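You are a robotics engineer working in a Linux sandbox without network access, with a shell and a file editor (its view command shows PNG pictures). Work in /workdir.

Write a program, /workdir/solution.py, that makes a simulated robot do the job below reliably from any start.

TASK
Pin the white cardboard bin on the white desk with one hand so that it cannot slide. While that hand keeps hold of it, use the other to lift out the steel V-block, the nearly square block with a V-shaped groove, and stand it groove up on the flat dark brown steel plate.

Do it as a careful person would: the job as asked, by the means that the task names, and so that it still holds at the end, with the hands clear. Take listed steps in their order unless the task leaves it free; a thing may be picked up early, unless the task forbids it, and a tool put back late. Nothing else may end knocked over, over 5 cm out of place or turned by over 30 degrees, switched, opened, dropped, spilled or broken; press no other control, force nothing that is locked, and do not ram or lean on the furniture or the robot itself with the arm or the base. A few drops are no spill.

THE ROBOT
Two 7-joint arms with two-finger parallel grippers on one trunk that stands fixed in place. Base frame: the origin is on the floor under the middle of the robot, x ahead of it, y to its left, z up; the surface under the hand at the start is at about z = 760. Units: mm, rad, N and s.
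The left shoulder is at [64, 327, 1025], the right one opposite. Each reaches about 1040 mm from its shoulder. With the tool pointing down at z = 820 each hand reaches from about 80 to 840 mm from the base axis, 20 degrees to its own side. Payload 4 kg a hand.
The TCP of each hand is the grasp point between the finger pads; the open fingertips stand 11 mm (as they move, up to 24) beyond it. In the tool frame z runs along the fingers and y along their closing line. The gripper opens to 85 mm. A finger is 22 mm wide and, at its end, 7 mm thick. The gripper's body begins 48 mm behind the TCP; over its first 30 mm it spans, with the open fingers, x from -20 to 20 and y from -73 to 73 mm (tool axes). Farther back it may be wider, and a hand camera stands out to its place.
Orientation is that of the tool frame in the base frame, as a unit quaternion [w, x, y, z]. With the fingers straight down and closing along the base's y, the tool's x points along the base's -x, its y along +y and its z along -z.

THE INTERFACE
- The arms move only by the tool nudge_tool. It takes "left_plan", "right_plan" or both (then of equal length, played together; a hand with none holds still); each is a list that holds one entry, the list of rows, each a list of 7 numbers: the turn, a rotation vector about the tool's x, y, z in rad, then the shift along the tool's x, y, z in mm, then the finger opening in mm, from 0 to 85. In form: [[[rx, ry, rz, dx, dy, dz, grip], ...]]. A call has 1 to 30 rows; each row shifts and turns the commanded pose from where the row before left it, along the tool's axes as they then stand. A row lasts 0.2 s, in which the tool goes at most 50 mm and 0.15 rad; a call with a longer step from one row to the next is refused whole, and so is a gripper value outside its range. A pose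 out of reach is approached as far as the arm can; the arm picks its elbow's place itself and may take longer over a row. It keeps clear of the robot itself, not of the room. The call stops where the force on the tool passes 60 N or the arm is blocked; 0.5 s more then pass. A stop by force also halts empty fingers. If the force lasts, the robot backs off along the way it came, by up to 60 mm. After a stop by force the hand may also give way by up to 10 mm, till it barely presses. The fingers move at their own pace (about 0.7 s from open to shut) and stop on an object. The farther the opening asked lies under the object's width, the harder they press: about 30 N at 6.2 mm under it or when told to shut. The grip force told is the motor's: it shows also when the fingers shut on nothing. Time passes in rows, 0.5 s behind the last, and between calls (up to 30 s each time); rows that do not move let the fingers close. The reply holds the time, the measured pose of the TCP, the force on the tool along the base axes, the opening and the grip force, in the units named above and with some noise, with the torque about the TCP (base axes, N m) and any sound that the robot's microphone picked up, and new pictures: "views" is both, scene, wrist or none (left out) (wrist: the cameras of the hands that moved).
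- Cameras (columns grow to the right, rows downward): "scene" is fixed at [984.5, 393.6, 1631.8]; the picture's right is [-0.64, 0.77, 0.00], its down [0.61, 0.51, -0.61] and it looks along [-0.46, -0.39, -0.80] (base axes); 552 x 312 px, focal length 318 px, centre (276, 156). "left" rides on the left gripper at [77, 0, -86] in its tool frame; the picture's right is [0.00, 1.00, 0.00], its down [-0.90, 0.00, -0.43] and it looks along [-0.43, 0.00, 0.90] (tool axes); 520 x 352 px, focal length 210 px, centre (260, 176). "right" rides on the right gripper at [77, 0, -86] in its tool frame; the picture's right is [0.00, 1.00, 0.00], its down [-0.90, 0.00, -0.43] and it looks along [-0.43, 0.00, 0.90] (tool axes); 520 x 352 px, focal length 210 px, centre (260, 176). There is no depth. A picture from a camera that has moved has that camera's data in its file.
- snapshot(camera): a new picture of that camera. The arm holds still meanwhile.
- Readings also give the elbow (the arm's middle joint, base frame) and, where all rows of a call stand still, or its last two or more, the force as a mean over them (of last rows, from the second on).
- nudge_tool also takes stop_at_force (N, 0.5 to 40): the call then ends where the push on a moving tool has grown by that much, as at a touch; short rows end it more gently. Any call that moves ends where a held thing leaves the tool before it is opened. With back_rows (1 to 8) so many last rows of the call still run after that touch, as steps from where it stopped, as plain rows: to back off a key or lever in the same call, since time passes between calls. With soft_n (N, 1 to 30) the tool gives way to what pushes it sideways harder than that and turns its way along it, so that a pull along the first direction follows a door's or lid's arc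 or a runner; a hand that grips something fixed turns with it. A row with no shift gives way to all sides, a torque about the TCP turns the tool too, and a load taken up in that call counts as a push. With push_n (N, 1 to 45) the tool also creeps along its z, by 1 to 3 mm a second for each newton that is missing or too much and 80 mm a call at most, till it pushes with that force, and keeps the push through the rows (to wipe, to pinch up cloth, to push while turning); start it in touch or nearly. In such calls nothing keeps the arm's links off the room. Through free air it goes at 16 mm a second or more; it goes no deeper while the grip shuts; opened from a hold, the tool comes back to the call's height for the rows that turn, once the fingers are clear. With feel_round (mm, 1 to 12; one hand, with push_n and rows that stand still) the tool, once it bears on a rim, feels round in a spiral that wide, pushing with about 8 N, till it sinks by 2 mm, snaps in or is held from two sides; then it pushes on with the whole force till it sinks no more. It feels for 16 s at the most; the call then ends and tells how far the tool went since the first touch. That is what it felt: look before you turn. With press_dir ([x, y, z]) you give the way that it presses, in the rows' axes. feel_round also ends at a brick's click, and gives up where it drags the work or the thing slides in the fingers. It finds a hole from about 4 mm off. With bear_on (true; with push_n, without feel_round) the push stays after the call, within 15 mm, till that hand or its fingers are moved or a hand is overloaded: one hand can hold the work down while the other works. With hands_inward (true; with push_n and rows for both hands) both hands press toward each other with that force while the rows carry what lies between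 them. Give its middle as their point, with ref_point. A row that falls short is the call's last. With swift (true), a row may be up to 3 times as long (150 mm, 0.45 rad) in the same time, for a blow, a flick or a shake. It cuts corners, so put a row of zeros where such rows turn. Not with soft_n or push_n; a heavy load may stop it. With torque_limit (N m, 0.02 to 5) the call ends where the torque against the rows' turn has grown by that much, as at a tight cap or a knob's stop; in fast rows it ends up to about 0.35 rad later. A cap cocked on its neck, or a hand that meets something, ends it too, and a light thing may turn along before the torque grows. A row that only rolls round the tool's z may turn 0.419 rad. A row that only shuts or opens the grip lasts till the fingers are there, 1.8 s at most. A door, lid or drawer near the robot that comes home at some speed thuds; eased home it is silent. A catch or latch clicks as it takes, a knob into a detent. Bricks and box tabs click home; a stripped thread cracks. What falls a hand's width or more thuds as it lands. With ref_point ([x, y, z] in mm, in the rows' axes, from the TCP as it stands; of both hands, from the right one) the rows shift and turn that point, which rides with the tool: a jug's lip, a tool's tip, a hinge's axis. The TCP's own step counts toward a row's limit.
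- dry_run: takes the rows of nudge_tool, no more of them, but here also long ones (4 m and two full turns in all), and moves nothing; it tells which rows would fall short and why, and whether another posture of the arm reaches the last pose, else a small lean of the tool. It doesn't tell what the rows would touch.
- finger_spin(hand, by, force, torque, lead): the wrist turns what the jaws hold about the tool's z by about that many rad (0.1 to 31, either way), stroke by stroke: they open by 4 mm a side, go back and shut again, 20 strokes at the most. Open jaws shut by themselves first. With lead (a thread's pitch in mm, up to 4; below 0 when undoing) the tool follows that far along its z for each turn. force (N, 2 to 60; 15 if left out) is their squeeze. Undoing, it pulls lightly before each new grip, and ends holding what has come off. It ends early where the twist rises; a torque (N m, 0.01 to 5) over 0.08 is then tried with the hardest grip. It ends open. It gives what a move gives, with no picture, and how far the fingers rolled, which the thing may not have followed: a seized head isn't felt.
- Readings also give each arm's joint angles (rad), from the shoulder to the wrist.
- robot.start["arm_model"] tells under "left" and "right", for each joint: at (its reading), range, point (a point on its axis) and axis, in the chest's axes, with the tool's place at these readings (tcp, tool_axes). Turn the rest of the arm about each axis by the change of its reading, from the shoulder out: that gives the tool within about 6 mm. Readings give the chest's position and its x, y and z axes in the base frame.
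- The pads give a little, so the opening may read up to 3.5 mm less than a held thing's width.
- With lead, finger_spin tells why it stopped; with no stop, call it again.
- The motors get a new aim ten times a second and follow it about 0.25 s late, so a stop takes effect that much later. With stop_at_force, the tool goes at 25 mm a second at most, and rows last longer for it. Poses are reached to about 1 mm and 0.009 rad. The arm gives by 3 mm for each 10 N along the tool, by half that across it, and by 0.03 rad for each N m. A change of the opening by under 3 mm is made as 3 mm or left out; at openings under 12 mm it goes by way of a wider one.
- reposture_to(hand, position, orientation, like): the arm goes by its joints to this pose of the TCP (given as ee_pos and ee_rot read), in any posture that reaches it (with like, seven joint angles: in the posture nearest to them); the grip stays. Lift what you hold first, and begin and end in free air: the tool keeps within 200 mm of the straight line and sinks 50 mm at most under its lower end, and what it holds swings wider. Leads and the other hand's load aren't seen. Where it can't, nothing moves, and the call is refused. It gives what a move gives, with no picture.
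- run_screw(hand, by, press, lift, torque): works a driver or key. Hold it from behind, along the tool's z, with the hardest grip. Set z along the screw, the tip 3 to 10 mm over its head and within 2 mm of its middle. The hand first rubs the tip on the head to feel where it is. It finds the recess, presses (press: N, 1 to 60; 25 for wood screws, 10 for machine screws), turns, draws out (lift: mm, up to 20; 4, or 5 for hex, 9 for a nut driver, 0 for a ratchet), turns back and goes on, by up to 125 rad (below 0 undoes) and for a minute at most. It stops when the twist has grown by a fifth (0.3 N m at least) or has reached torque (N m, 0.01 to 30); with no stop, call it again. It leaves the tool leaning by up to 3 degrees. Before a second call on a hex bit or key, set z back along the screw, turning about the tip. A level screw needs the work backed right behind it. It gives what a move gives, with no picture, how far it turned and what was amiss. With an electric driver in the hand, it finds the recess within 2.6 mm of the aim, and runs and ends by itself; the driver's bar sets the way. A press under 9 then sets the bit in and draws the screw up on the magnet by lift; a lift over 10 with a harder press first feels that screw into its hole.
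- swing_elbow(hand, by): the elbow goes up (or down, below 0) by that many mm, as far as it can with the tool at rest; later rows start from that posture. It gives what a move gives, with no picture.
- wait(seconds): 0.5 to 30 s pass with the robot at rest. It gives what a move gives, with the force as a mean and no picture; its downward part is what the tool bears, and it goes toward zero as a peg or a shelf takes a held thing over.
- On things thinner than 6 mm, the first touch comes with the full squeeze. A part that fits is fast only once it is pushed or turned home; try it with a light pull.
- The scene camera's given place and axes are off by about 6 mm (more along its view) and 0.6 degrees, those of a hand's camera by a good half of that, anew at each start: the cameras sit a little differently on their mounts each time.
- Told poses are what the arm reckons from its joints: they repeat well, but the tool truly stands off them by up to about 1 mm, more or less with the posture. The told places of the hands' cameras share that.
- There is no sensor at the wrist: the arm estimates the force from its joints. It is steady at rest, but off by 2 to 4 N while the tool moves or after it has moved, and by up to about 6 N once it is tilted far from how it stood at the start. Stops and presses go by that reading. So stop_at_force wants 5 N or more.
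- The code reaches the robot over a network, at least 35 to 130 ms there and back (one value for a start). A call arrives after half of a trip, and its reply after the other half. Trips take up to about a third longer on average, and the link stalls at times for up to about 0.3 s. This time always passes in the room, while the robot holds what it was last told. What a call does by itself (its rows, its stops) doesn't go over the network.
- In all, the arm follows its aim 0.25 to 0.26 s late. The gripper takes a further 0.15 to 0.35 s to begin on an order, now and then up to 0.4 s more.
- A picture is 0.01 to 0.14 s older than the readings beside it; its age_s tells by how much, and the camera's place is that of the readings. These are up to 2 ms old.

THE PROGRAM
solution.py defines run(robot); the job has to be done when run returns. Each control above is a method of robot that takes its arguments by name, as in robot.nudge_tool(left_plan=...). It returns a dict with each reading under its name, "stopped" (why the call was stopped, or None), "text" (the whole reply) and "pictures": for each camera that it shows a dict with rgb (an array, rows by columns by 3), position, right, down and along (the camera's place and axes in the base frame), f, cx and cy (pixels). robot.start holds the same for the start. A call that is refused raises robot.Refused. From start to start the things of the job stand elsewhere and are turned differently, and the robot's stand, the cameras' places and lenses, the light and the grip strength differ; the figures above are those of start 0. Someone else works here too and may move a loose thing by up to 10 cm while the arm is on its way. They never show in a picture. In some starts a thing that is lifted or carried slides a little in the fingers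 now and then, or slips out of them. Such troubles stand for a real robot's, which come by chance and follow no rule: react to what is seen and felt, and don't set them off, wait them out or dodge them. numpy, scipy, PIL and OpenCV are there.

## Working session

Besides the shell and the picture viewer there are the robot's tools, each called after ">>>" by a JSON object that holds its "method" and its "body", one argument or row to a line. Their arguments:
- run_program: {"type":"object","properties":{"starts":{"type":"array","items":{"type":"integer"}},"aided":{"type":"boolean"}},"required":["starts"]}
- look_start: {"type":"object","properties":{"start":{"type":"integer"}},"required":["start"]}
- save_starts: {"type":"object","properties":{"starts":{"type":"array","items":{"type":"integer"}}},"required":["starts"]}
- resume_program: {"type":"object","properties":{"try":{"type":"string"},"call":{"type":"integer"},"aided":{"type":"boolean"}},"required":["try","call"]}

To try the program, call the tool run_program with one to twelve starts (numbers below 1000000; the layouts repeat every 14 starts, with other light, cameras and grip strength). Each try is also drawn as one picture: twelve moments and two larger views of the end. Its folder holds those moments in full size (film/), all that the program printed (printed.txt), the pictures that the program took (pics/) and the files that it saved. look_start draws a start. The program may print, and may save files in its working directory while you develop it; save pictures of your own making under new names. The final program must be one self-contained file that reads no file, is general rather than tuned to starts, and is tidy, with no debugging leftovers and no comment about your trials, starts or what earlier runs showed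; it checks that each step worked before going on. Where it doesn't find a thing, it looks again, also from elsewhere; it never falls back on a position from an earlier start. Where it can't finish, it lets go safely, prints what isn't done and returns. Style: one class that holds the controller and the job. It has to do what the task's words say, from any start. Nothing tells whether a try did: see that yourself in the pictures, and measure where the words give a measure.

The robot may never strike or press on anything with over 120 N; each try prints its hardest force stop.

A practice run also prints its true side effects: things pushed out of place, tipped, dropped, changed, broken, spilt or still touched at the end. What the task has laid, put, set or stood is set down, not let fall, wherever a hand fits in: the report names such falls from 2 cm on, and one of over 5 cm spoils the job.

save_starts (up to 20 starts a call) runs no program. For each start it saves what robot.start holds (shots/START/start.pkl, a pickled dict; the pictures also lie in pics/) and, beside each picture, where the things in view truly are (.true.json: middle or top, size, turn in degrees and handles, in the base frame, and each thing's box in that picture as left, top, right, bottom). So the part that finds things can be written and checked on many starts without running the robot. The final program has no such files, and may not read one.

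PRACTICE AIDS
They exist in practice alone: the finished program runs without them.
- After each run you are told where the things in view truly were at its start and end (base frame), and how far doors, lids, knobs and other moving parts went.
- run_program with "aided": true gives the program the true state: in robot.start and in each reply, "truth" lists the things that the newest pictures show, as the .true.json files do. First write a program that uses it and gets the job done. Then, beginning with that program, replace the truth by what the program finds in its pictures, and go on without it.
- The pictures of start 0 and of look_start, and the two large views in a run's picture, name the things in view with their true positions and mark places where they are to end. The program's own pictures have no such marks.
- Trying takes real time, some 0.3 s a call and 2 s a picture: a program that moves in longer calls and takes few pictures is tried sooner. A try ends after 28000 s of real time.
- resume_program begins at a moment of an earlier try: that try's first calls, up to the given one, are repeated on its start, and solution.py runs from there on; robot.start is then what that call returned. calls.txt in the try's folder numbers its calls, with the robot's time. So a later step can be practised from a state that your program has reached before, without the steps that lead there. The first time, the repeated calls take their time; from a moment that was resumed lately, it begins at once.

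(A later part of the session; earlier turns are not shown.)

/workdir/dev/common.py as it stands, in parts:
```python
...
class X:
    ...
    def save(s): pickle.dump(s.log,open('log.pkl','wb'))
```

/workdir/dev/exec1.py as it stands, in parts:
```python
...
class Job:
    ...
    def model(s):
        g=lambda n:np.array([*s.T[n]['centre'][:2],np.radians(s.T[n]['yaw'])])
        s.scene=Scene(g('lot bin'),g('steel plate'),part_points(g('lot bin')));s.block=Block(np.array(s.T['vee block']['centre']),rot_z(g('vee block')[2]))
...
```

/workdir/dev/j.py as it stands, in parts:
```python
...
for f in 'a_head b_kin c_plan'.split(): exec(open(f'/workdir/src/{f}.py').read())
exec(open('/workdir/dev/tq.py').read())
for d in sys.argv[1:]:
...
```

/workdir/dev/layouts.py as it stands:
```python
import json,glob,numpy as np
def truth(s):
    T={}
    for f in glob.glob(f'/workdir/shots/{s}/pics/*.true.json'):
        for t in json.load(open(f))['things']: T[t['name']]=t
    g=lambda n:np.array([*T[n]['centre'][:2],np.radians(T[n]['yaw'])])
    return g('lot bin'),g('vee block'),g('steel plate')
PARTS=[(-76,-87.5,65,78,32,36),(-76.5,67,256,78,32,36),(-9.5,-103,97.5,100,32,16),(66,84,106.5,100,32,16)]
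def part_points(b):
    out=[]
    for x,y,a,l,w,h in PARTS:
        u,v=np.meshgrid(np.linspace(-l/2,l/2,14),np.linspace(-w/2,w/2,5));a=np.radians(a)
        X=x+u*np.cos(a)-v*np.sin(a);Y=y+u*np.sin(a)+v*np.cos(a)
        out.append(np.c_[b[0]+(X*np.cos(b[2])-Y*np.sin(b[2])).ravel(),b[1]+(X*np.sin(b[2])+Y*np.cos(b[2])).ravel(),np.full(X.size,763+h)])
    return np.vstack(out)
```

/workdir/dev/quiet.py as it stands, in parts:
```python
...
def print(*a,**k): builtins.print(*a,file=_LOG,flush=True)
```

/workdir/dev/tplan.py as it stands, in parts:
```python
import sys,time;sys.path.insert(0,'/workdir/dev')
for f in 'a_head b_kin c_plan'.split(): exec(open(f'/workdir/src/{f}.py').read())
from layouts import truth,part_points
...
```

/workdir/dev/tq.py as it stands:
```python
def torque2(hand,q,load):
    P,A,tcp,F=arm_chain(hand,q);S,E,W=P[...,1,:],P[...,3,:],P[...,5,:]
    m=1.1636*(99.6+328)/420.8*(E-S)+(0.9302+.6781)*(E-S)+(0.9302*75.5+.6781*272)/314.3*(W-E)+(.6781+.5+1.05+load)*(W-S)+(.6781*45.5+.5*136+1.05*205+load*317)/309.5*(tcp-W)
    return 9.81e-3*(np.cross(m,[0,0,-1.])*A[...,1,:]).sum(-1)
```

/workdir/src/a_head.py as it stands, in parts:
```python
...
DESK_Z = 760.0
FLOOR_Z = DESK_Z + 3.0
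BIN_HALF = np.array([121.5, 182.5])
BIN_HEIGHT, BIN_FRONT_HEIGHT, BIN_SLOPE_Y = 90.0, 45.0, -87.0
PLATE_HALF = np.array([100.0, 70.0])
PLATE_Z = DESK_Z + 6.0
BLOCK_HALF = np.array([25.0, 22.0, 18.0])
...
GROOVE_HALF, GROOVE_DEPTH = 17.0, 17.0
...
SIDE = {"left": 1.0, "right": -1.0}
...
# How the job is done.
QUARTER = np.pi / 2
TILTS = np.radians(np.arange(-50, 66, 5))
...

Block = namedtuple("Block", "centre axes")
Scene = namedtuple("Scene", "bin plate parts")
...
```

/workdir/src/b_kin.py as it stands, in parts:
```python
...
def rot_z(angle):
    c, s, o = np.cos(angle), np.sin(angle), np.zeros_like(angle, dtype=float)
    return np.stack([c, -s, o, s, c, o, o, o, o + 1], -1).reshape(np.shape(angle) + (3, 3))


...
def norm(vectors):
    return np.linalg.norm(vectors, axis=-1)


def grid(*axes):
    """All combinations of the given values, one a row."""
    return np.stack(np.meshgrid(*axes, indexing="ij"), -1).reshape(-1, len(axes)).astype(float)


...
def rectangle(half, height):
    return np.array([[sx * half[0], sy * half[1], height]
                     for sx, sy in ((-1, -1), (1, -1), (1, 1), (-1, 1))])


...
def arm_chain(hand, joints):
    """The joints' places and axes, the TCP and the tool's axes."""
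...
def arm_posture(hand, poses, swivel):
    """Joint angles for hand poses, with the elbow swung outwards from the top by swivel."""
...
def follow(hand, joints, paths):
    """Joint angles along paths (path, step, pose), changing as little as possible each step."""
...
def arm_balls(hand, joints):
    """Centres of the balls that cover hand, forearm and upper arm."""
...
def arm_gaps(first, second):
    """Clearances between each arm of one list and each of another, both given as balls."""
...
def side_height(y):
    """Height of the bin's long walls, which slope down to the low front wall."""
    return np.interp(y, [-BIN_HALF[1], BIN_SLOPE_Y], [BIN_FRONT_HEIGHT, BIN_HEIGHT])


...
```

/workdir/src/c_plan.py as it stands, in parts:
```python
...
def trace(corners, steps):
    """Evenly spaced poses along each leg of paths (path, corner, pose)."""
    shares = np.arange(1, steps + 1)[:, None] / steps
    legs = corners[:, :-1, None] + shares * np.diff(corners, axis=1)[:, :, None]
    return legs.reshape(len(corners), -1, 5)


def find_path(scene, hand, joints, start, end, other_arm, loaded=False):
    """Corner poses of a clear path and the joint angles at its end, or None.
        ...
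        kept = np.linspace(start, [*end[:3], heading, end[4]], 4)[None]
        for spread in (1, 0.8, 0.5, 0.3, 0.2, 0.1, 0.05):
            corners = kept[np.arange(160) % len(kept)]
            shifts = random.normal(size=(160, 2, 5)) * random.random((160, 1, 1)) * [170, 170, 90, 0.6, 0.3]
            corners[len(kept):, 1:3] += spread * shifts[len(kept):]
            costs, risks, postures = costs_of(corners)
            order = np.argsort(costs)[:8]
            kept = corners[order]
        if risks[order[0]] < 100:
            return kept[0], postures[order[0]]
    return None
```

```bash
cd /workdir && cat > /tmp/t4.py <<'E'
import sys,time;sys.path.insert(0,'/workdir/dev')
for f in 'a_head b_kin c_plan'.split(): exec(open(f'/workdir/src/{f}.py').read().replace("if risks[order[0]] < 100:","if True:"))
exec(open('/workdir/dev/tq.py').read())
from layouts import truth,part_points
np.set_printoptions(precision=1,suppress=True,linewidth=200)
def P(p): return np.r_[p[:3],np.degrees(p[3:])].round().astype(int).tolist()
def Q(*p): return np.r_[p[:3],np.radians(p[3:])]
def swivel_of(hand,q):
    Pp=arm_chain(hand,q)[0];S,E,W=Pp[1],Pp[3],Pp[5];a=(W-S)/norm(W-S);u=[0,0,1]-a*a[2];return np.arctan2(SIDE[hand]*np.cross(u,a)@(E-S),u@(E-S))
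b,v,pl=truth(3);sc=Scene(b,pl,part_points(b))
ob=arm_balls('right',arm_posture('right',Q(838, 65, 852, 38, 40),.2))
for a,e in ((Q(727, 251, 900, -75, 55),Q(717, -303, 837, -30, 55)),(Q(800,246,900,-30,60),Q(755,-268,837,-30,60))):
  for sw in(1.35,1.8):
    q=arm_posture('left',a,sw);r=find_path(sc,'left',q,a,e,ob,True);T=trace(r[0][None],14);J=follow('left',q,T)[0];B=arm_balls('left',J)
    for i in list(range(0,42,6))+[41]: print(P(T[0,i]),round(swivel_of('left',J[i]),2),J[i,5].round(2),abs(torque2('left',J[i],.52)).round(1),arm_gaps(B[i][None],ob[None])[0])
    print()
E
python /tmp/t4.py
```

```text
[709, 246, 897, -77, 54] 1.36 1.03 25.5 [132.1]
[603, 217, 880, -91, 50] 1.34 1.07 22.2 [157.3]
[498, 188, 863, -105, 47] 1.3 1.07 19.0 [211.9]
[468, 39, 882, -73, 60] 0.94 -0.17 14.6 [198.8]
[454, -135, 907, -32, 77] 0.86 -1.76 21.4 [127.4]
[505, -240, 902, -16, 79] 0.92 -1.71 27.5 [76.5]
[621, -274, 867, -24, 66] 0.95 -1.16 30.3 [71.]
[717, -303, 837, -30, 55] 1.02 -0.75 34.2 [43.3]

[721, 242, 898, -74, 55] 1.79 1.13 25.7 [123.9]
[682, 185, 888, -66, 53] 1.62 0.81 22.1 [93.2]
[644, 129, 878, -58, 50] 1.31 0.49 19.7 [89.5]
[654, 3, 851, -51, 54] 1.3 0.58 21.4 [45.9]
[673, -136, 821, -44, 58] 1.46 0.85 25.3 [56.2]
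[690, -227, 812, -38, 59] 1.49 0.92 29.2 [93.9]
[705, -268, 826, -34, 57] 1.48 0.94 31.8 [62.9]
[717, -303, 837, -30, 55] 1.49 0.94 34.0 [44.]

[789, 239, 899, -29, 60] 1.39 0.53 23.2 [93.7]
[720, 199, 895, -26, 57] 1.44 0.83 20.8 [83.1]
[651, 159, 890, -23, 54] 1.44 1.11 19.2 [97.5]
[648, 53, 859, -32, 58] 1.48 1.1 20.3 [76.3]
[659, -66, 822, -42, 63] 1.53 0.91 22.4 [65.2]
[684, -157, 811, -44, 65] 1.55 0.83 25.7 [73.4]
[723, -217, 825, -36, 62] 1.52 0.88 29.8 [74.5]
[755, -268, 837, -30, 60] 1.51 0.88 33.5 [53.]

[790, 243, 900, -30, 60] 1.81 0.81 23.6 [97.2]
[732, 224, 900, -31, 60] 1.82 0.9 21.2 [101.2]
[673, 206, 900, -33, 60] 1.83 1.01 19.0 [113.9]
[661, 105, 865, -36, 60] 1.85 1.09 19.5 [70.8]
[659, -13, 824, -39, 60] 1.87 1.1 21.3 [64.6]
[679, -114, 811, -39, 61] 1.88 1.09 24.6 [68.8]
[720, -198, 825, -34, 60] 1.86 1.07 29.3 [64.6]
[755, -268, 837, -30, 60] 1.85 0.97 33.5 [53.]
```

```bash
cd /workdir && cat > dev/data.py <<'E'
import pickle,glob,numpy as np,functools
from PIL import Image
@functools.lru_cache(None)
def load(f): return pickle.load(open(f,'rb'))
def pics(tag=None,cam=None,runs='0*'):
    out=[]
    for f in sorted(glob.glob(f'/workdir/runs/{runs}/pics.pkl')):
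        for p in load(f):
            if (tag is None or p['tag'] in tag.split()) and (cam is None or (p['cam']=='scene')==(cam=='scene')):
                p['run']=f.split('/')[3];out.append(p)
    return out
def mont(ims,out,cols=3,scale=1.):
    ims=[Image.fromarray(np.ascontiguousarray(i)).convert('RGB') for i in ims]
    w=int(max(i.width for i in ims)*scale);h=int(max(i.height for i in ims)*scale)
    M=Image.new('RGB',(w*cols,h*((len(ims)+cols-1)//cols)))
    for k,i in enumerate(ims): M.paste(i.resize((int(i.width*scale),int(i.height*scale)),Image.LANCZOS),((k%cols)*w,(k//cols)*h))
    M.save(out)
def place(p,n): t=p['T'][n];return np.array([*t['centre'][:2],np.radians(t['yaw'])])
E
python - <<'E'
import sys;sys.path.insert(0,'/workdir/dev')
from data import *
mont([p['rgb'] for p in pics('bin',runs='006*')],'/workdir/v/a.png',3)
print(pics('bin',runs='006*')[0].keys())
E
```

```text
dict_keys(['position', 'right', 'down', 'along', 'f', 'cx', 'cy', 'age_s', 'rgb', 'cam', 'tag', 'T', 'truth', 'state', 'run'])
```

View /workdir/v/a.png

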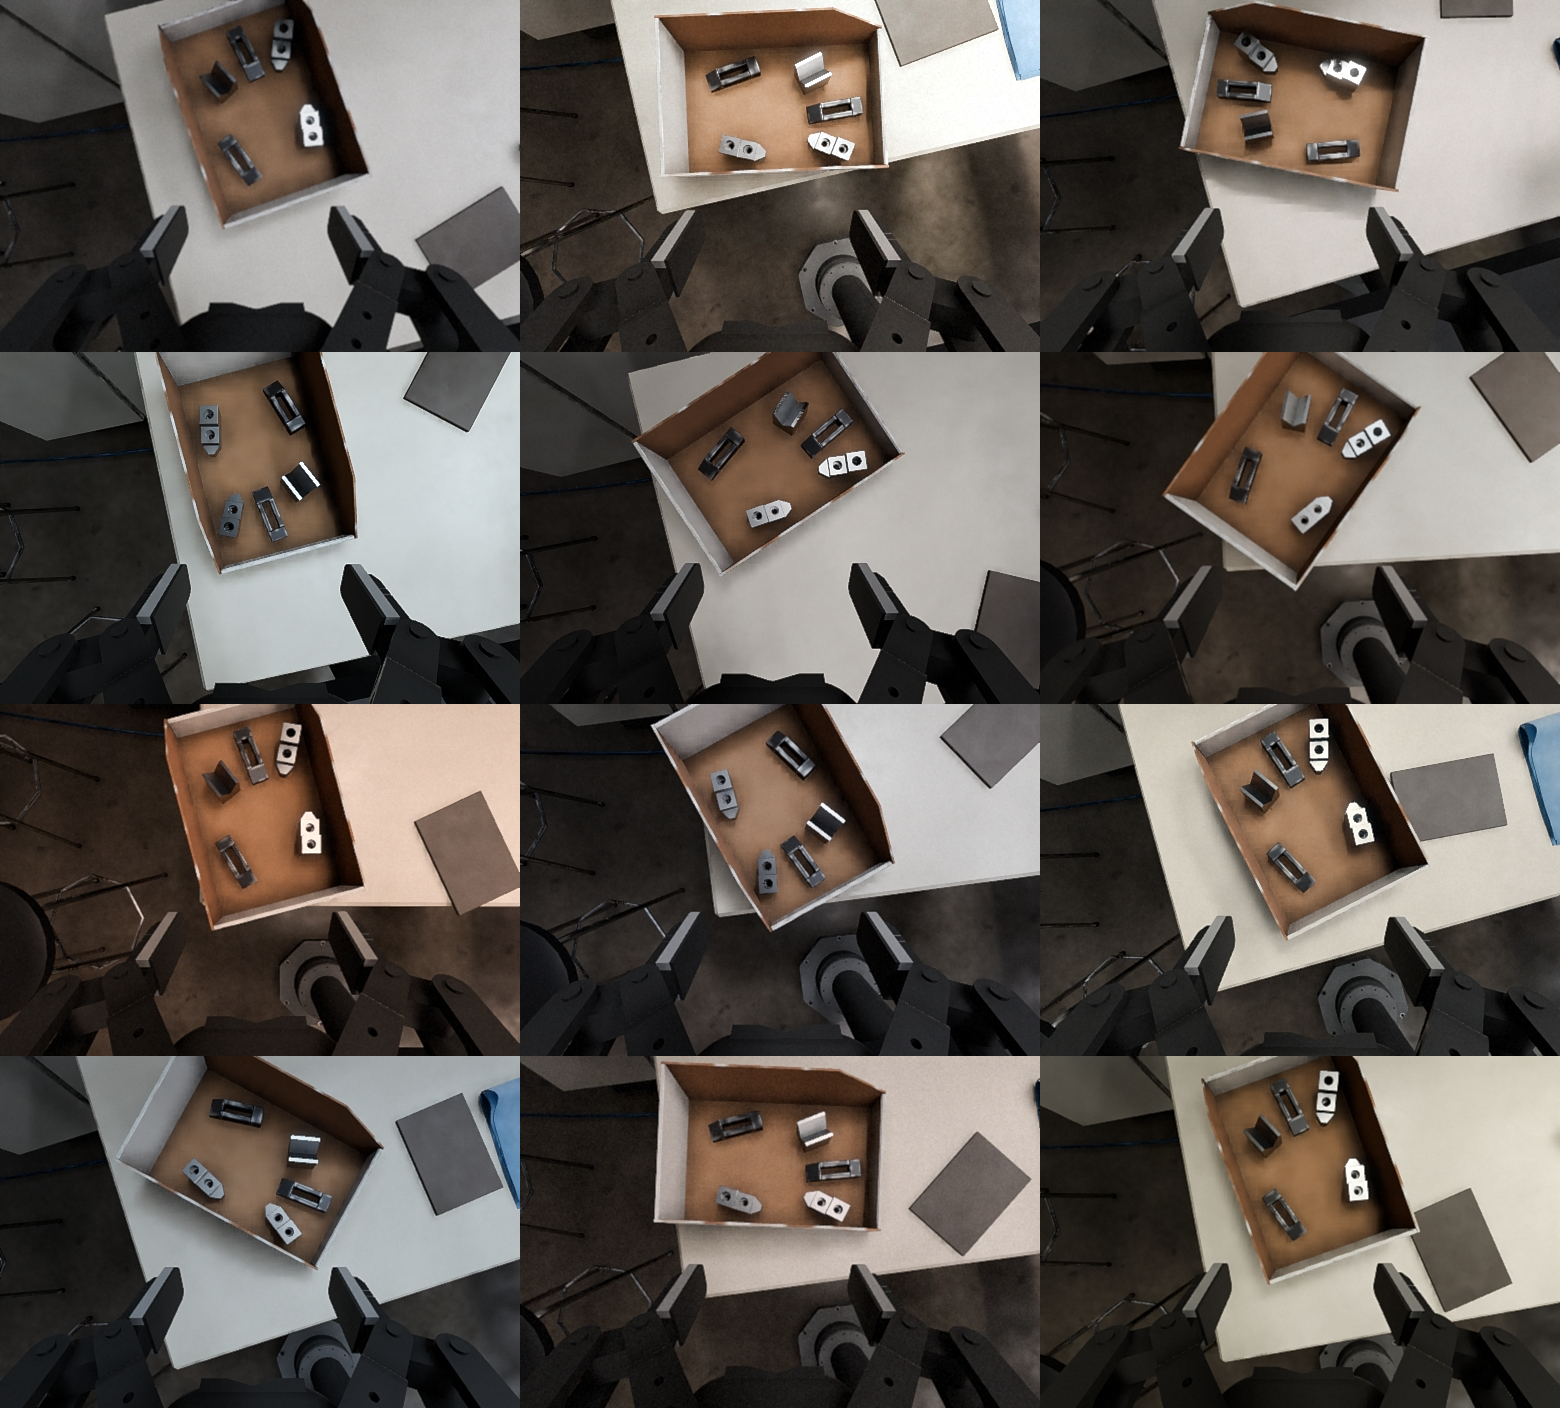

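```bash
cd /workdir && cat >> dev/data.py <<'E'
def proj(p,X):
    d=np.asarray(X,float)-p['position'];z=d@p['along'];return np.stack([p['f']*(d@p['right'])/z+p['cx']-.5,p['f']*(d@p['down'])/z+p['cy']-.5],-1)
def crop(p,X,mm=55,size=150,im=None):
    import cv2
    u=proj(p,X);r=mm*p['f']/((np.asarray(X)-p['position'])@p['along']);k=size/2/r
    return cv2.warpAffine(p['rgb'] if im is None else im,np.array([[k,0,size/2-k*u[0]],[0,k,size/2-k*u[1]]]),(size,size),flags=cv2.INTER_CUBIC)
E
python - <<'E'
import sys;sys.path.insert(0,'/workdir/dev')
from data import *
ims=[]
for tag,runs in (('block','011*'),('hover','011*'),('low','011*'),('placed','011*'),('dropped','0*'),('hover low placed','005_start3')):
    L=pics(tag,'hand',runs);idx=np.linspace(0,len(L)-1,10).round().astype(int)
    ims+=[crop(L[i],L[i]['T']['vee block']['centre']) for i in idx]
mont(ims,'/workdir/v/a.png',10)
E
```

```text
(no output)
```

View /workdir/v/a.png

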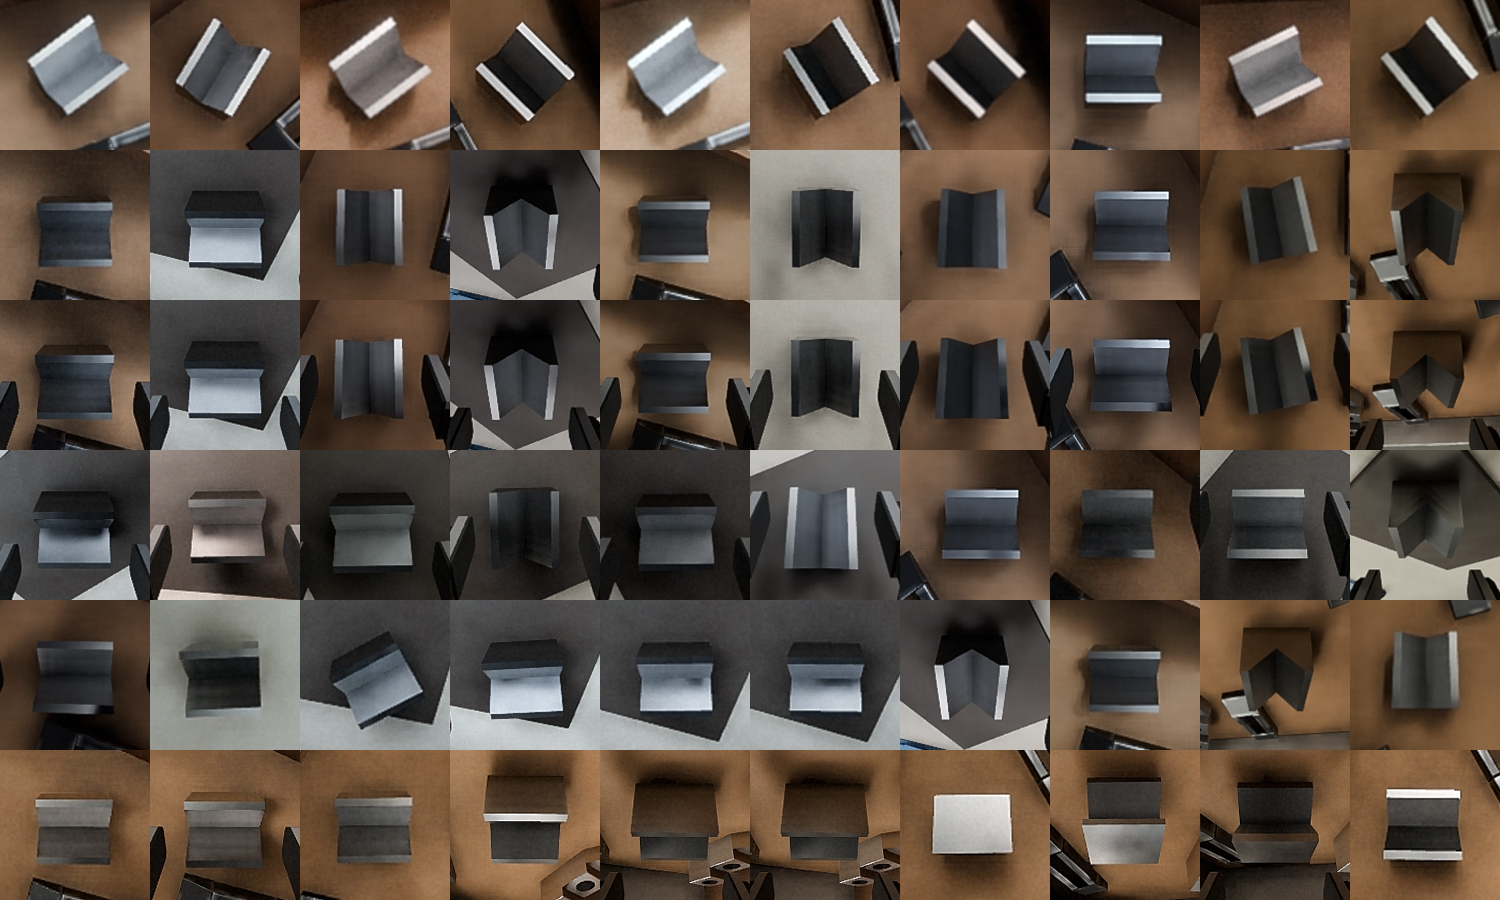

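```bash
cd /workdir && python - <<'E'
import sys;sys.path.insert(0,'/workdir/dev')
from data import *
mont([p['rgb'] for p in pics('home',runs='006*')],'/workdir/v/a.png',6,.55)
E
```

```text
(no output)
```

View /workdir/v/a.png

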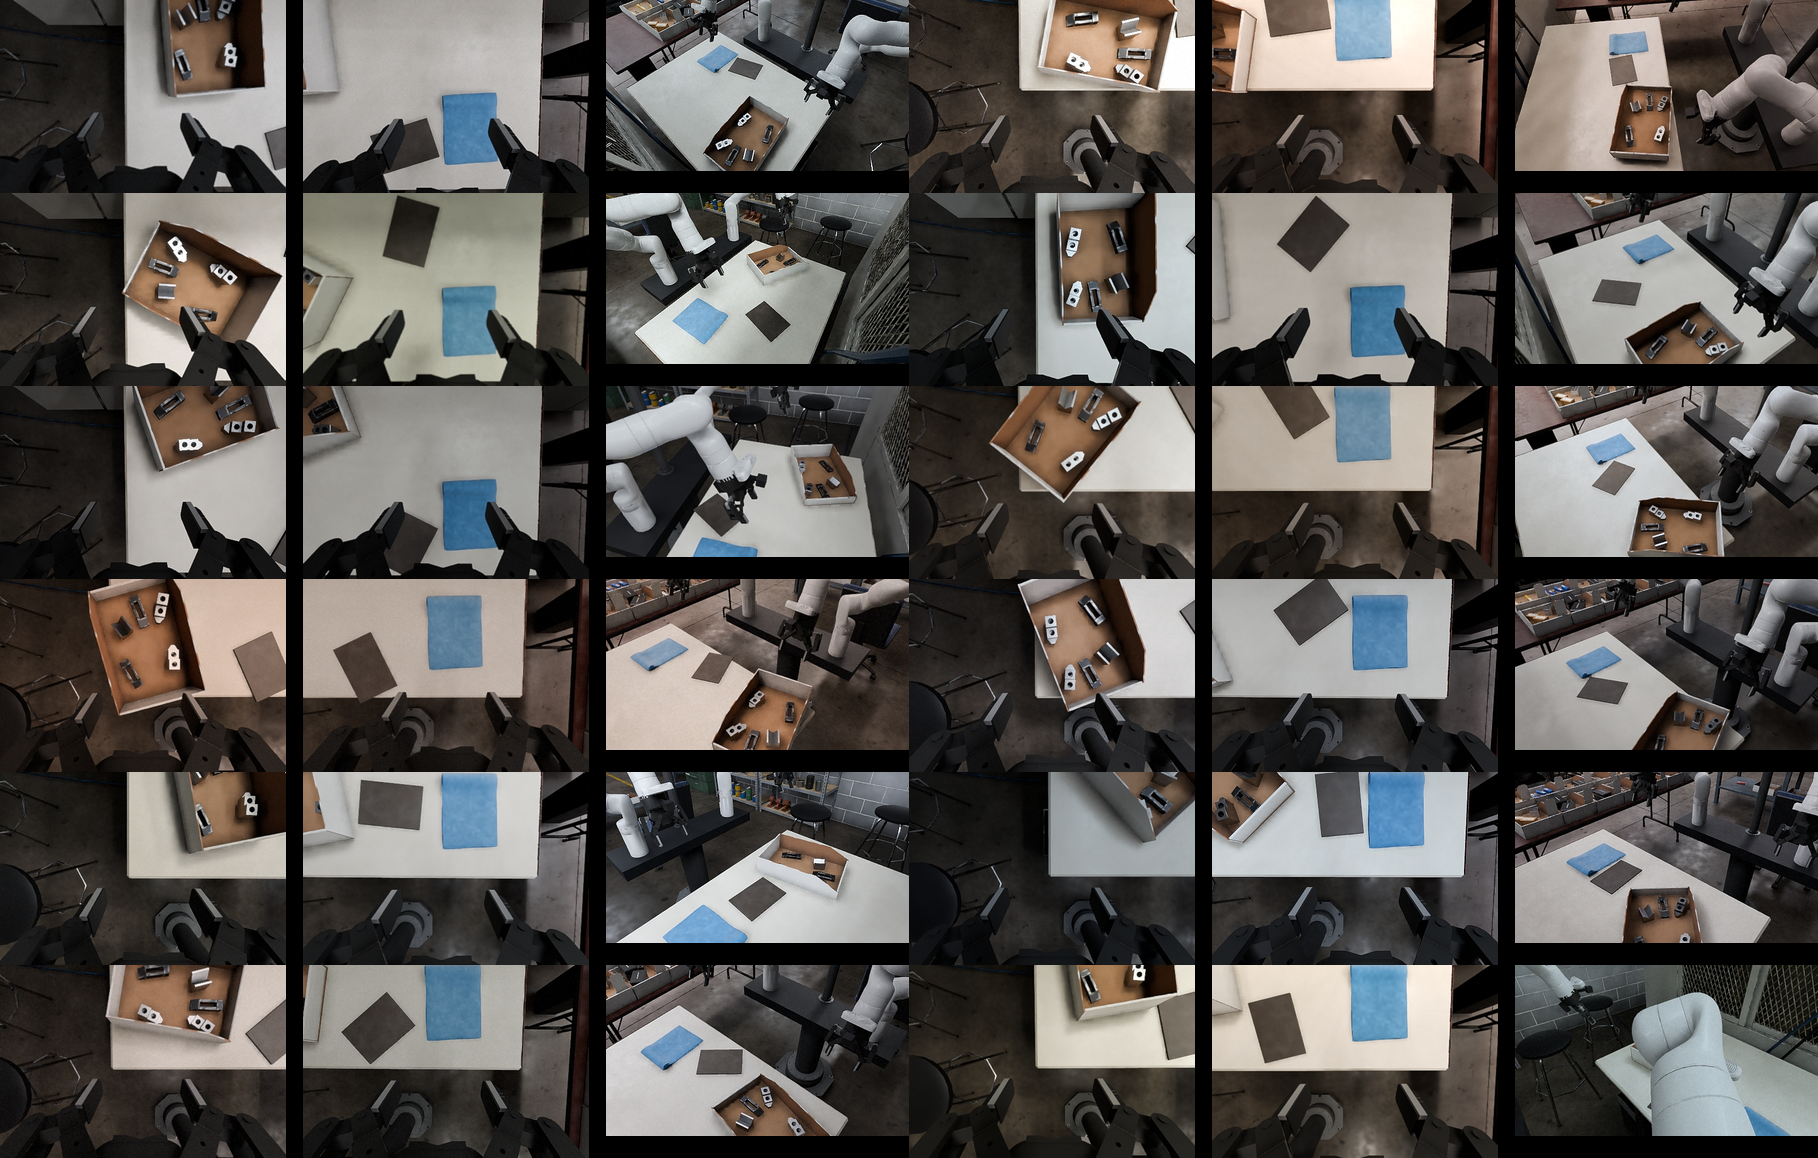

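```bash
cd /workdir && cat > /tmp/f.py <<'E'
import sys;sys.path.insert(0,'/workdir/dev')
from data import *
import cv2
from scipy.spatial.transform import Rotation
ims=[]
for p in [q for q in pics('home','hand','006*') if q['cam']=='right'][0:6:2]+[q for q in pics('plate','hand','006*')][0:6:2]:
    q=p['state']['right_ee_rot'];R=Rotation.from_quat([*q[1:],q[0]]).as_matrix();t=np.array(p['state']['right_ee_pos'])
    for s in (-1,1):
        X=t+R@[0,s*46,-15];g=(255*(p['rgb']/255)**.55).astype(np.uint8);im=crop(p,X,38,400,g);u=proj(p,X);k=200/(38*p['f']/((X-p['position'])@p['along']))
        for x in (-11,11):
            for y in (42.6,50):
                for z in (-26.5,11):
                    v=(proj(p,t+R@[x,s*y,z])-u)*k+200;cv2.circle(im,tuple(v.round().astype(int).tolist()),2,(255,0,0),-1)
        ims.append(im)
    print(p['f'],p['cx'],p['cy'],R.T@(p['position']-t),R.T@p['along'])
mont(ims,'/workdir/v/a.png',4)
E
python /tmp/f.py
```

```text
209.5 260.0 176.0 [ 77.19805473   0.78316525 -87.16671955] [-4.28155875e-01  5.81485587e-04  9.03765854e-01]
209.5 260.0 176.0 [ 77.22268946   0.63433202 -87.0182961 ] [-0.43177562  0.0028174   0.90191357]
209.5 260.0 176.0 [ 77.15874254   0.78450449 -87.07314742] [-4.27880123e-01 -7.60920403e-04  9.03882117e-01]
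209.5 260.0 176.0 [ 78.00670545   1.1434889  -86.35615982] [-0.43121928 -0.00225507  0.90230698]
209.5 260.0 176.0 [ 77.52923059   0.83372854 -86.8649141 ] [-4.30702389e-01  8.04507149e-04  9.02437846e-01]
209.5 260.0 176.0 [ 77.46952602   1.1345721  -86.8073458 ] [-0.42820494 -0.00105571  0.90370023]
```

View /workdir/v/a.png

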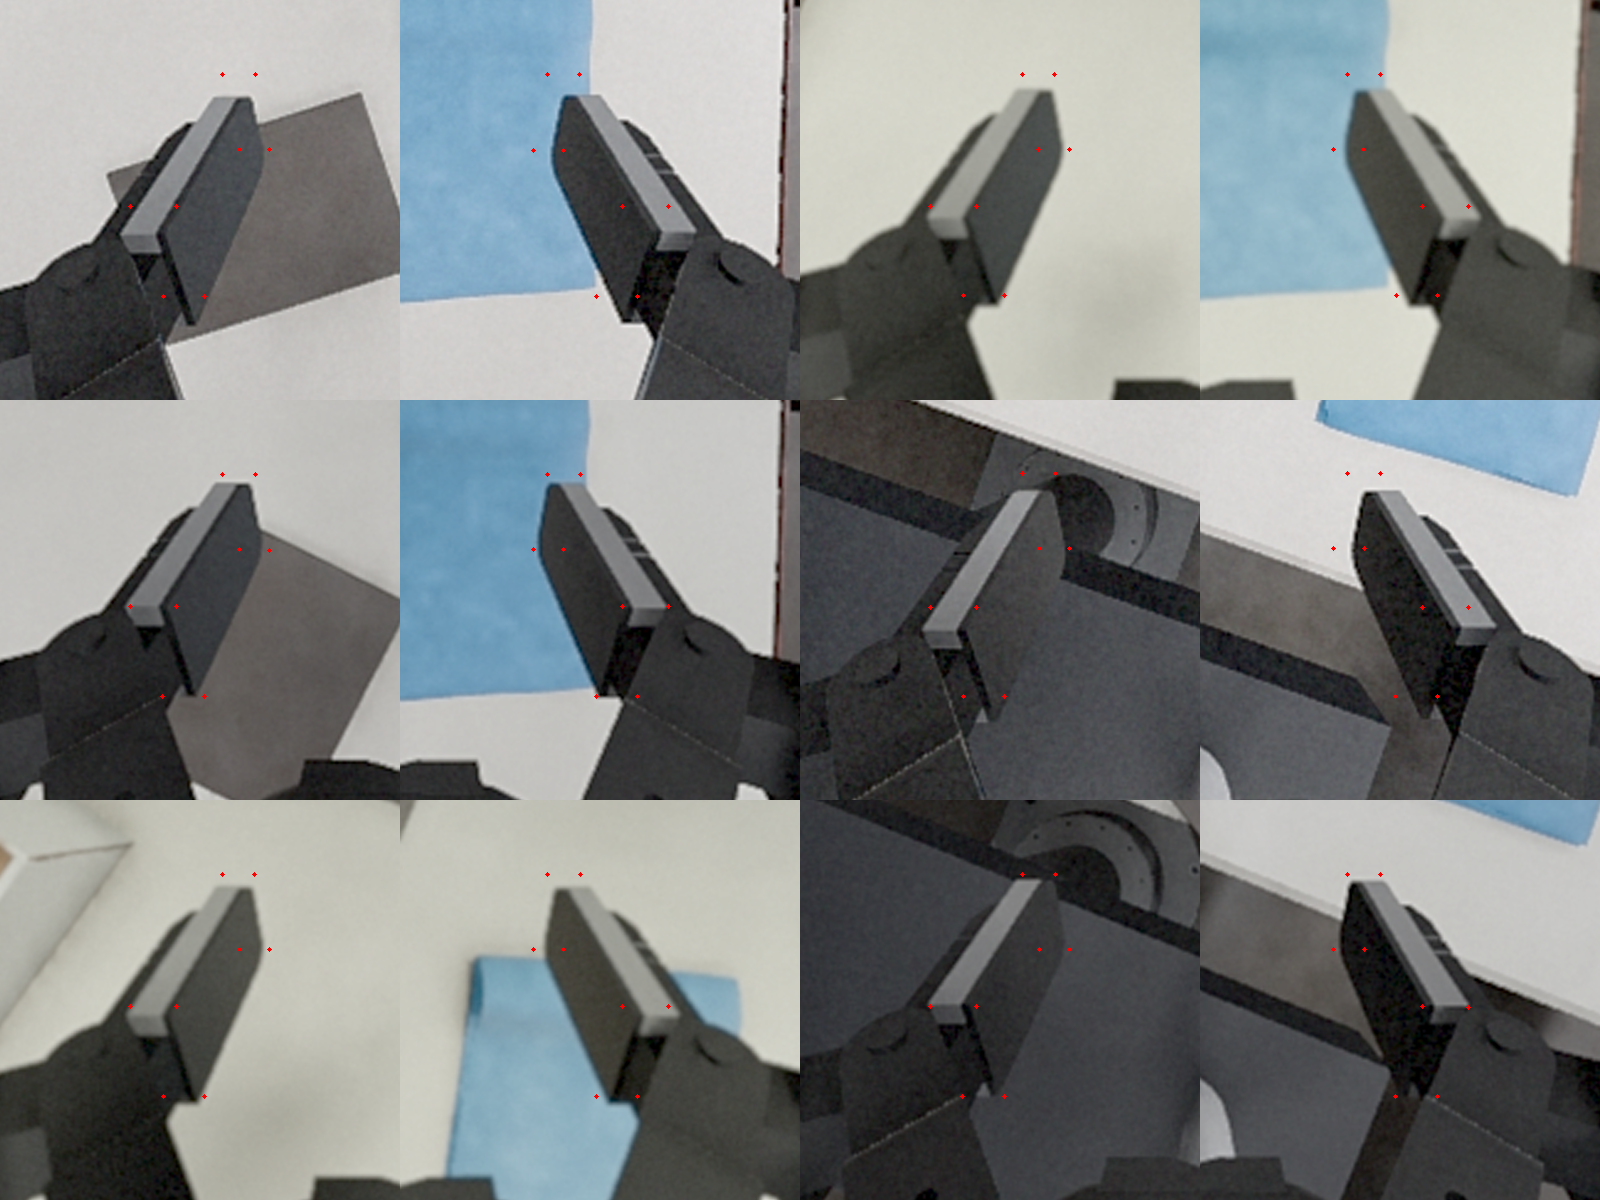

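```bash
cd /workdir && cat > src/d_see.py <<'E'
# ---------------------------------------------------------------- vision

def project(view, points):
    """Pixel positions of points, and their depths."""
    local = (points - view.origin) @ view.axes
    depth = np.maximum(local[..., 2:], 1.0)
    return view.focal * local[..., :2] / depth + view.middle, depth[..., 0]


def sample(image, pixels):
    """An image's values at a two-dimensional array of pixel positions; 0 outside it."""
    return cv2.remap(image, pixels.astype(np.float32), None, cv2.INTER_LINEAR)


def edge_map(rgb):
    """Thin edges as strength times the cosine and sine of twice their direction."""
    logs = np.log(cv2.GaussianBlur(rgb, (0, 0), 0.8) + 25)
    slopes = np.gradient(logs, axis=1) + 1j * np.gradient(logs, axis=0)
    squares = (slopes ** 2).mean(2)
    size, angle = np.sqrt(np.abs(squares)).astype(np.float32), np.angle(squares)
    pixels = np.dstack(np.indices(size.shape)[::-1])
    across = np.dstack([np.cos(angle / 2), np.sin(angle / 2)])
    beside = [sample(size, pixels + step * across) for step in (-1, 1, -3, 3)]
    rise = np.maximum(size - (beside[2] + beside[3]) / 2, 0) * (size > np.maximum(*beside[:2]))
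    strength = rise ** 2 / (rise ** 2 + (2 * np.median(size) + 0.004) ** 2)
    return -strength[..., None] * np.dstack([np.cos(angle), np.sin(angle)])


def make_view(picture, shift=0.0, solids=()):
    """A picture made ready for measuring; the convex solids (corner points) hide parts of it."""
    rgb = picture["rgb"].astype(np.float32)
    axes = np.column_stack([picture[name] for name in ("right", "down", "along")])
    view = View(np.add(picture["position"], shift), axes, picture["f"],
                np.array([picture["cx"], picture["cy"]]) - 0.5, None, None)
    free = np.ones(rgb.shape[:2], np.float32)
    for corners in solids:
        pixels, depths = project(view, corners)
        if depths.min() > 8:
            cv2.fillConvexPoly(free, cv2.convexHull(pixels.astype(np.int32)), 0)
    free = cv2.erode(free, np.ones((7, 7)))
    edges = (np.dstack([edge_map(rgb), free]) * free[..., None]).astype(np.float32)
    return view._replace(edges=edges)


def wireframe(edges, spacing):
    """Samples along edges (start, end, two face normals, how many must face the eye, weight)."""
    rows = []
    for start, end, first, second, needed, weight in edges:
        count = int(norm(np.subtract(end, start)) / spacing) + 1
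        step = np.subtract(end, start) / count
        rows += [np.r_[start + (i + 0.5) * step, step * weight, first, second, needed] for i in range(count)]
    return np.array(rows, np.float32)


def prism_edges(outline, bottom, top):
    """The edges of an upright prism over an anticlockwise outline."""
    sides = np.roll(outline, -1, 0) - outline
    normals = np.c_[sides[:, 1], -sides[:, 0], np.zeros(len(sides))] / norm(sides)[:, None]
    edges = []
    for i, (corner, side) in enumerate(zip(outline, sides)):
        hollow = normals[i - 1, :2] @ side > 0
        edges += [([*corner, bottom], [*corner, top], normals[i - 1], normals[i], 1 + hollow),
                  ([*corner, top], [*corner + side, top], normals[i], UP, 1),
                  ([*corner, bottom], [*corner + side, bottom], normals[i], -UP, 1)]
    return edges


def block_model(axes, spacing):
    """The block's wireframe, standing on z = 0 with the given axes."""
    length, width, height = BLOCK_HALF
    profile = np.array([(-width, -height), (width, -height), (width, height), (GROOVE_HALF, height),
                        (0, height - GROOVE_DEPTH), (-GROOVE_HALF, height), (-width, height)])
    frame, lift = np.roll(axes, -1, 1), UP * (np.abs(axes[2]) @ BLOCK_HALF)
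    edges = []
    for start, end, first, second, needed in prism_edges(profile, -length, length):
        start, end = frame @ start + lift, frame @ end + lift
        faint = needed == 2 or min(start[2], end[2]) < 1
        edges.append((start, end, frame @ first, frame @ second, needed, 0.4 if faint else 1.0))
    return wireframe(edges, spacing)


def plate_model(spacing):
    corners = rectangle(PLATE_HALF, PLATE_Z - DESK_Z)
    return wireframe([(corners[i - 1], corners[i], UP, UP, 0, 1.0) for i in range(4)], spacing)


def bin_model(spacing):
    """The bin's wireframe: the rim, and the corners and foot of the walls inside and outside."""
    edges = []
    for half, floor, facing in ((BIN_HALF, 0.0, 1), (BIN_HALF - BIN_WALLS, FLOOR_Z - DESK_Z, -1)):
        feet = rectangle(half, floor)
        tops = np.c_[feet[:, :2], side_height(feet[:, 1])]
        rim = np.insert(tops, [2, 4], [[x, BIN_SLOPE_Y, BIN_HEIGHT] for x in (half[0], -half[0])], 0)
        normals = facing * np.array([[-1, 0, 0], [0, -1, 0], [1, 0, 0], [0, 1, 0], [-1, 0, 0]])
        needed, weight = (1, 0.4) if facing > 0 else (2, 1.0)
        edges += [(rim[i - 1], rim[i], UP, UP, 0, 0.7) for i in range(6)]
        edges += [(feet[i - 1], feet[i], normals[i], normals[i], 2, weight) for i in range(4)]
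        edges += [(feet[i], tops[i], normals[i], normals[i + 1], needed, weight) for i in range(4)]
    return wireframe(edges, spacing)


def pads_model(opening):
    """The light strips on the fingers' sides, in the tool frame."""
    edges = []
    for side in (-1, 1):
        corners = [(11, side * (opening / 2 + y), z) for y, z in ((1, -26.5), (7.5, -26.5), (7.5, 10), (1, 10))]
        edges += [(corners[i - 1], corners[i], UP, UP, 0, 3.0 if i % 2 else 1.0) for i in range(4)]
    return wireframe(edges, 2)


def match(views, model, places, blur):
    """How much of the model's edges is found, and how much is in sight, at places [x, y, z, yaw]."""
    found, sighted = np.zeros((2, len(places)))
    points, steps, first, second = np.split(model[:, :12], 4, 1)
    for view in views:
        sigma = max(blur * view.focal / norm(places[:, :3].mean(0) - view.origin), 0.9)
        edges = cv2.GaussianBlur(view.edges, (0, 0), sigma)
        for start in range(0, len(places), 2000):
            batch = slice(start, start + 2000)
            frames = rot_z(-places[batch, 3]).astype(np.float32)
            rays = points - np.einsum("nij,nj->ni", frames, view.origin - places[batch, :3])[:, None].astype(np.float32)
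            to_camera = frames @ view.axes.astype(np.float32)
            spots, ways = rays @ to_camera, steps @ to_camera
            depth = np.maximum(spots[..., 2], 1)
            u, v = spots[..., 0] / depth, spots[..., 1] / depth
            du, dv = ways[..., 0] - ways[..., 2] * u, ways[..., 1] - ways[..., 2] * v
            facing = sum(np.einsum("nsi,si->ns", rays, normal) < -0.1 * depth for normal in (first, second))
            length = np.hypot(du, dv) + 1e-6
            seen = sample(edges, np.dstack([u, v]) * view.focal + view.middle.astype(np.float32))
            agreement = (seen[..., 0] * (du * du - dv * dv) + seen[..., 1] * 2 * du * dv) / length ** 2
            length *= facing >= model[:, 12]
            found[batch] += (length * np.clip(2.5 * sigma * agreement, -1, 1)).sum(1)
            sighted[batch] += (length * seen[..., 2]).sum(1)
    return found, sighted


def best_fit(views, model, places, steps, tries=12):
    """Refines the best of the places, which lie steps apart, till the model fits the views."""
    def evidence(candidates):
        found, sighted = match(views, model, candidates, 0.6 * steps[0])
        return found - 0.3 * sighted, found / (sighted + 1e-6)

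    scores, kept = evidence(places)[0], []
    while len(kept) < tries and np.isfinite(scores.max()):
        kept.append(places[scores.argmax()])
        scores[(np.abs(places - kept[-1]) <= 1.5 * steps).all(1)] = -np.inf
    moves = grid(*[np.arange(-2, 3) if step else [0] for step in steps])
    while steps[0] > 0.3:
        steps = steps / 2
        candidates = np.array(kept)[:, None] + moves * steps
        scores = evidence(candidates.reshape(-1, 4))[0].reshape(len(kept), -1)
        order = np.argsort(-scores.max(1))[:len(kept) * 2 // 3 + 1]
        kept = candidates[order, scores.argmax(1)[order]]
    return Fit(kept[0], *np.ravel(evidence(kept[:1])))


E
cat >> src/a_head.py <<'E'
E
python - <<'E'
s=open('/workdir/src/a_head.py').read()
s=s.replace('Block = namedtuple','View = namedtuple("View", "origin axes focal middle edges tones")\nFit = namedtuple("Fit", "place evidence share")\nBlock = namedtuple')
s=s.replace('QUARTER = ','UP = np.array([0.0, 0.0, 1.0])\nQUARTER = ').replace('BIN_HEIGHT, BIN_F','BIN_WALLS = np.array([3.6, 6.0])\nBIN_HEIGHT, BIN_F')
open('/workdir/src/a_head.py','w').write(s)
E
cat > dev/env.py <<'E'
import sys,time;sys.path.insert(0,'/workdir/dev')
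from data import *
for _f in 'a_head b_kin c_plan d_see'.split(): exec(compile(open(f'/workdir/src/{_f}.py').read(),_f,'exec'))
np.set_printoptions(precision=1,suppress=True,linewidth=200)
def P(p): return np.r_[p[:3],np.degrees(p[3:])].round().astype(int).tolist()
def tool(p,h=None):
    h=h or p['cam'];q=p['state'][h+'_ee_rot'];return np.array(p['state'][h+'_ee_pos']),Rotation.from_quat([*q[1:],q[0]]).as_matrix()
def calib(ps):
    vs=[]
    for p in ps:
        t,R=tool(p);v=make_view(p);vs.append(v._replace(origin=(v.origin-t)@R,axes=R.T@v.axes))
    r=np.arange(-10.5,11,1.5)
    return best_fit(vs,pads_model(85.2),grid(r,r,r,[0]),np.array([1.5,1.5,1.5,0]))
E
cat > /tmp/c.py <<'E'
exec(open('/workdir/dev/env.py').read())
A=[]
for run in sorted({p['run'] for p in pics(runs='00[67]*')}):
    for h in SIDE:
        ps=[p for p in pics('start home bin plate','hand',run) if p['cam']==h];t=time.time()
        F=[calib([p]) for p in ps];A.append([f.place[:3] for f in F])
        if h=='left':print(run,h,*[(f.place[:3],round(f.share,2)) for f in F],round(time.time()-t,1))
A=np.array(A);print(A.mean((0,1)),A.mean(1).std(0),A.std(1).mean(0),A.std(1).max(0))
E
python /tmp/c.py | sed 's/array//g; s/np.float64//g'
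```

```text
006_start0 left (([-0.8, -2.8,  2.4]), (0.51)) (([-0.6, -2.6,  5.4]), (0.53)) (([-0.4, -2.4,  2.4]), (0.51)) 0.2
006_start10 left (([-4.7, -6. ,  3. ]), (0.47)) (([-0.4, -3.2,  0. ]), (0.56)) (([-0.6, -2.8, -0.4]), (0.61)) 0.2
006_start11 left (([ 0. , -4.1,  2.1]), (0.48)) (([ 0. , -3.6,  0. ]), (0.51)) (([-4.5, -7.1,  6.2]), (0.5)) 0.2
006_start12 left (([-2.6,  4.9, -0.6]), (0.51)) (([-2.4, -1.7, -0.2]), (0.5)) (([-2.2,  5.1, -0.9]), (0.47)) 0.2
006_start13 left (([-4.7, -0.4,  3.2]), (0.5)) (([-5.1, -6.8,  3.6]), (0.5)) (([-5.1,  0.6,  3.2]), (0.51)) 0.2
006_start2 left (([ 0.8, -3.4, -7.9]), (0.53)) (([ 0.6, -3.4, -6.2]), (0.55)) (([ 0.8, -2.8, -5.2]), (0.58)) 0.2
006_start4 left (([-4.9, -5.6,  6.2]), (0.49)) (([-4.7, -5.8,  6. ]), (0.49)) (([-0.2, -2.6,  1.1]), (0.56)) 0.2
006_start5 left (([-1.7, -2.4,  1.3]), (0.48)) (([ 2.2,  0.2, -2.2]), (0.48)) (([ 2.1,  0. , -3.4]), (0.56)) 0.2
006_start6 left (([ 0.8,  4.7, -6.8]), (0.48)) (([ 1.1,  4.1, -6.8]), (0.51)) (([-3.6,  8.4, -0.6]), (0.49)) 0.2
006_start7 left (([-4.9, -0.6,  3.4]), (0.49)) (([-4.7, -0.2,  3.4]), (0.52)) (([-4.9, -7.1,  3. ]), (0.51)) 0.2
006_start8 left (([-0.8, -3.2, -0.2]), (0.52)) (([-1.3, -3.2,  3.2]), (0.58)) (([-1.3, -2.8, -0.4]), (0.49)) 0.2
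006_start9 left (([ 0.6,  0.4, -0.4]), (0.5)) (([0. , 0.2, 1.5]), (0.56)) (([-4.1,  3.4,  6.4]), (0.53)) 0.2
007_start14 left (([-4.3, -0.6,  1.3]), (0.58)) (([-4.7, -0.8, -0.8]), (0.51)) (([-9.8,  2.8,  5.2]), (0.5)) 0.2
007_start15 left (([ 2.4, -1.7, -7.7]), (0.48)) (([ 2.2, -1.9, -9. ]), (0.52)) (([ 2.4, -1.3, -7.9]), (0.51)) 0.2
007_start18 left (([-7.5,  3.6,  9. ]), (0.46)) (([-4.1,  0. ,  5.1]), (0.46)) (([-3.4, -0.2,  5.1]), (0.52)) 0.2
007_start24 left (([ 4.3,  4.7, -5.4]), (0.42)) (([ 3.4,  4.7, -2.4]), (0.53)) (([ 3.4,  4.7, -2.1]), (0.59)) 0.2
007_start25 left (([-6.6,  0. ,  5.2]), (0.49)) (([-2.1, -2.8,  0.6]), (0.54)) (([-1.7, -3. ,  0.4]), (0.5)) 0.2
007_start26 left (([-0.8, -3.6, -3.9]), (0.47)) (([-4.9, -6.4,  3.2]), (0.48)) (([-4.7, -6. ,  3. ]), (0.5)) 0.2
007_start28 left (([-0.4, -2.2,  2.6]), (0.51)) (([-0.4, -1.5,  4.1]), (0.49)) (([-5.1,  1.5, 10.1]), (0.49)) 0.2
007_start29 left (([-1.7,  1.7,  4.3]), (0.45)) (([ 2.1, -1.3, -0.8]), (0.54)) (([ 2.1, -1.5, -0.2]), (0.54)) 0.2
007_start32 left (([-1.7,  3. ,  1.9]), (0.46)) (([-1.5, -3.8,  2.6]), (0.5)) (([ 1.9, -0.9, -1.9]), (0.52)) 0.2
007_start38 left (([-3. , -0.4,  1.9]), (0.49)) (([-3.8, -0.4,  4.3]), (0.62)) (([-3.8, -0.2,  3.8]), (0.66)) 0.2
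007_start39 left (([-6.4, -3. ,  5.6]), (0.48)) (([-6.6, -3.4,  5.6]), (0.48)) (([-2.1, -0.4, -2.1]), (0.47)) 0.2
007_start40 left (([-1.7, -2.1,  0.8]), (0.53)) (([-1.7, -2.1,  4.3]), (0.49)) (([-1.3, -2.1,  0.9]), (0.51)) 0.2
[-1.4 -0.7 -0.2] [2.5 2.8 4. ] [1.2 1.3 1.9] [2.5 3.2 3.6]
```

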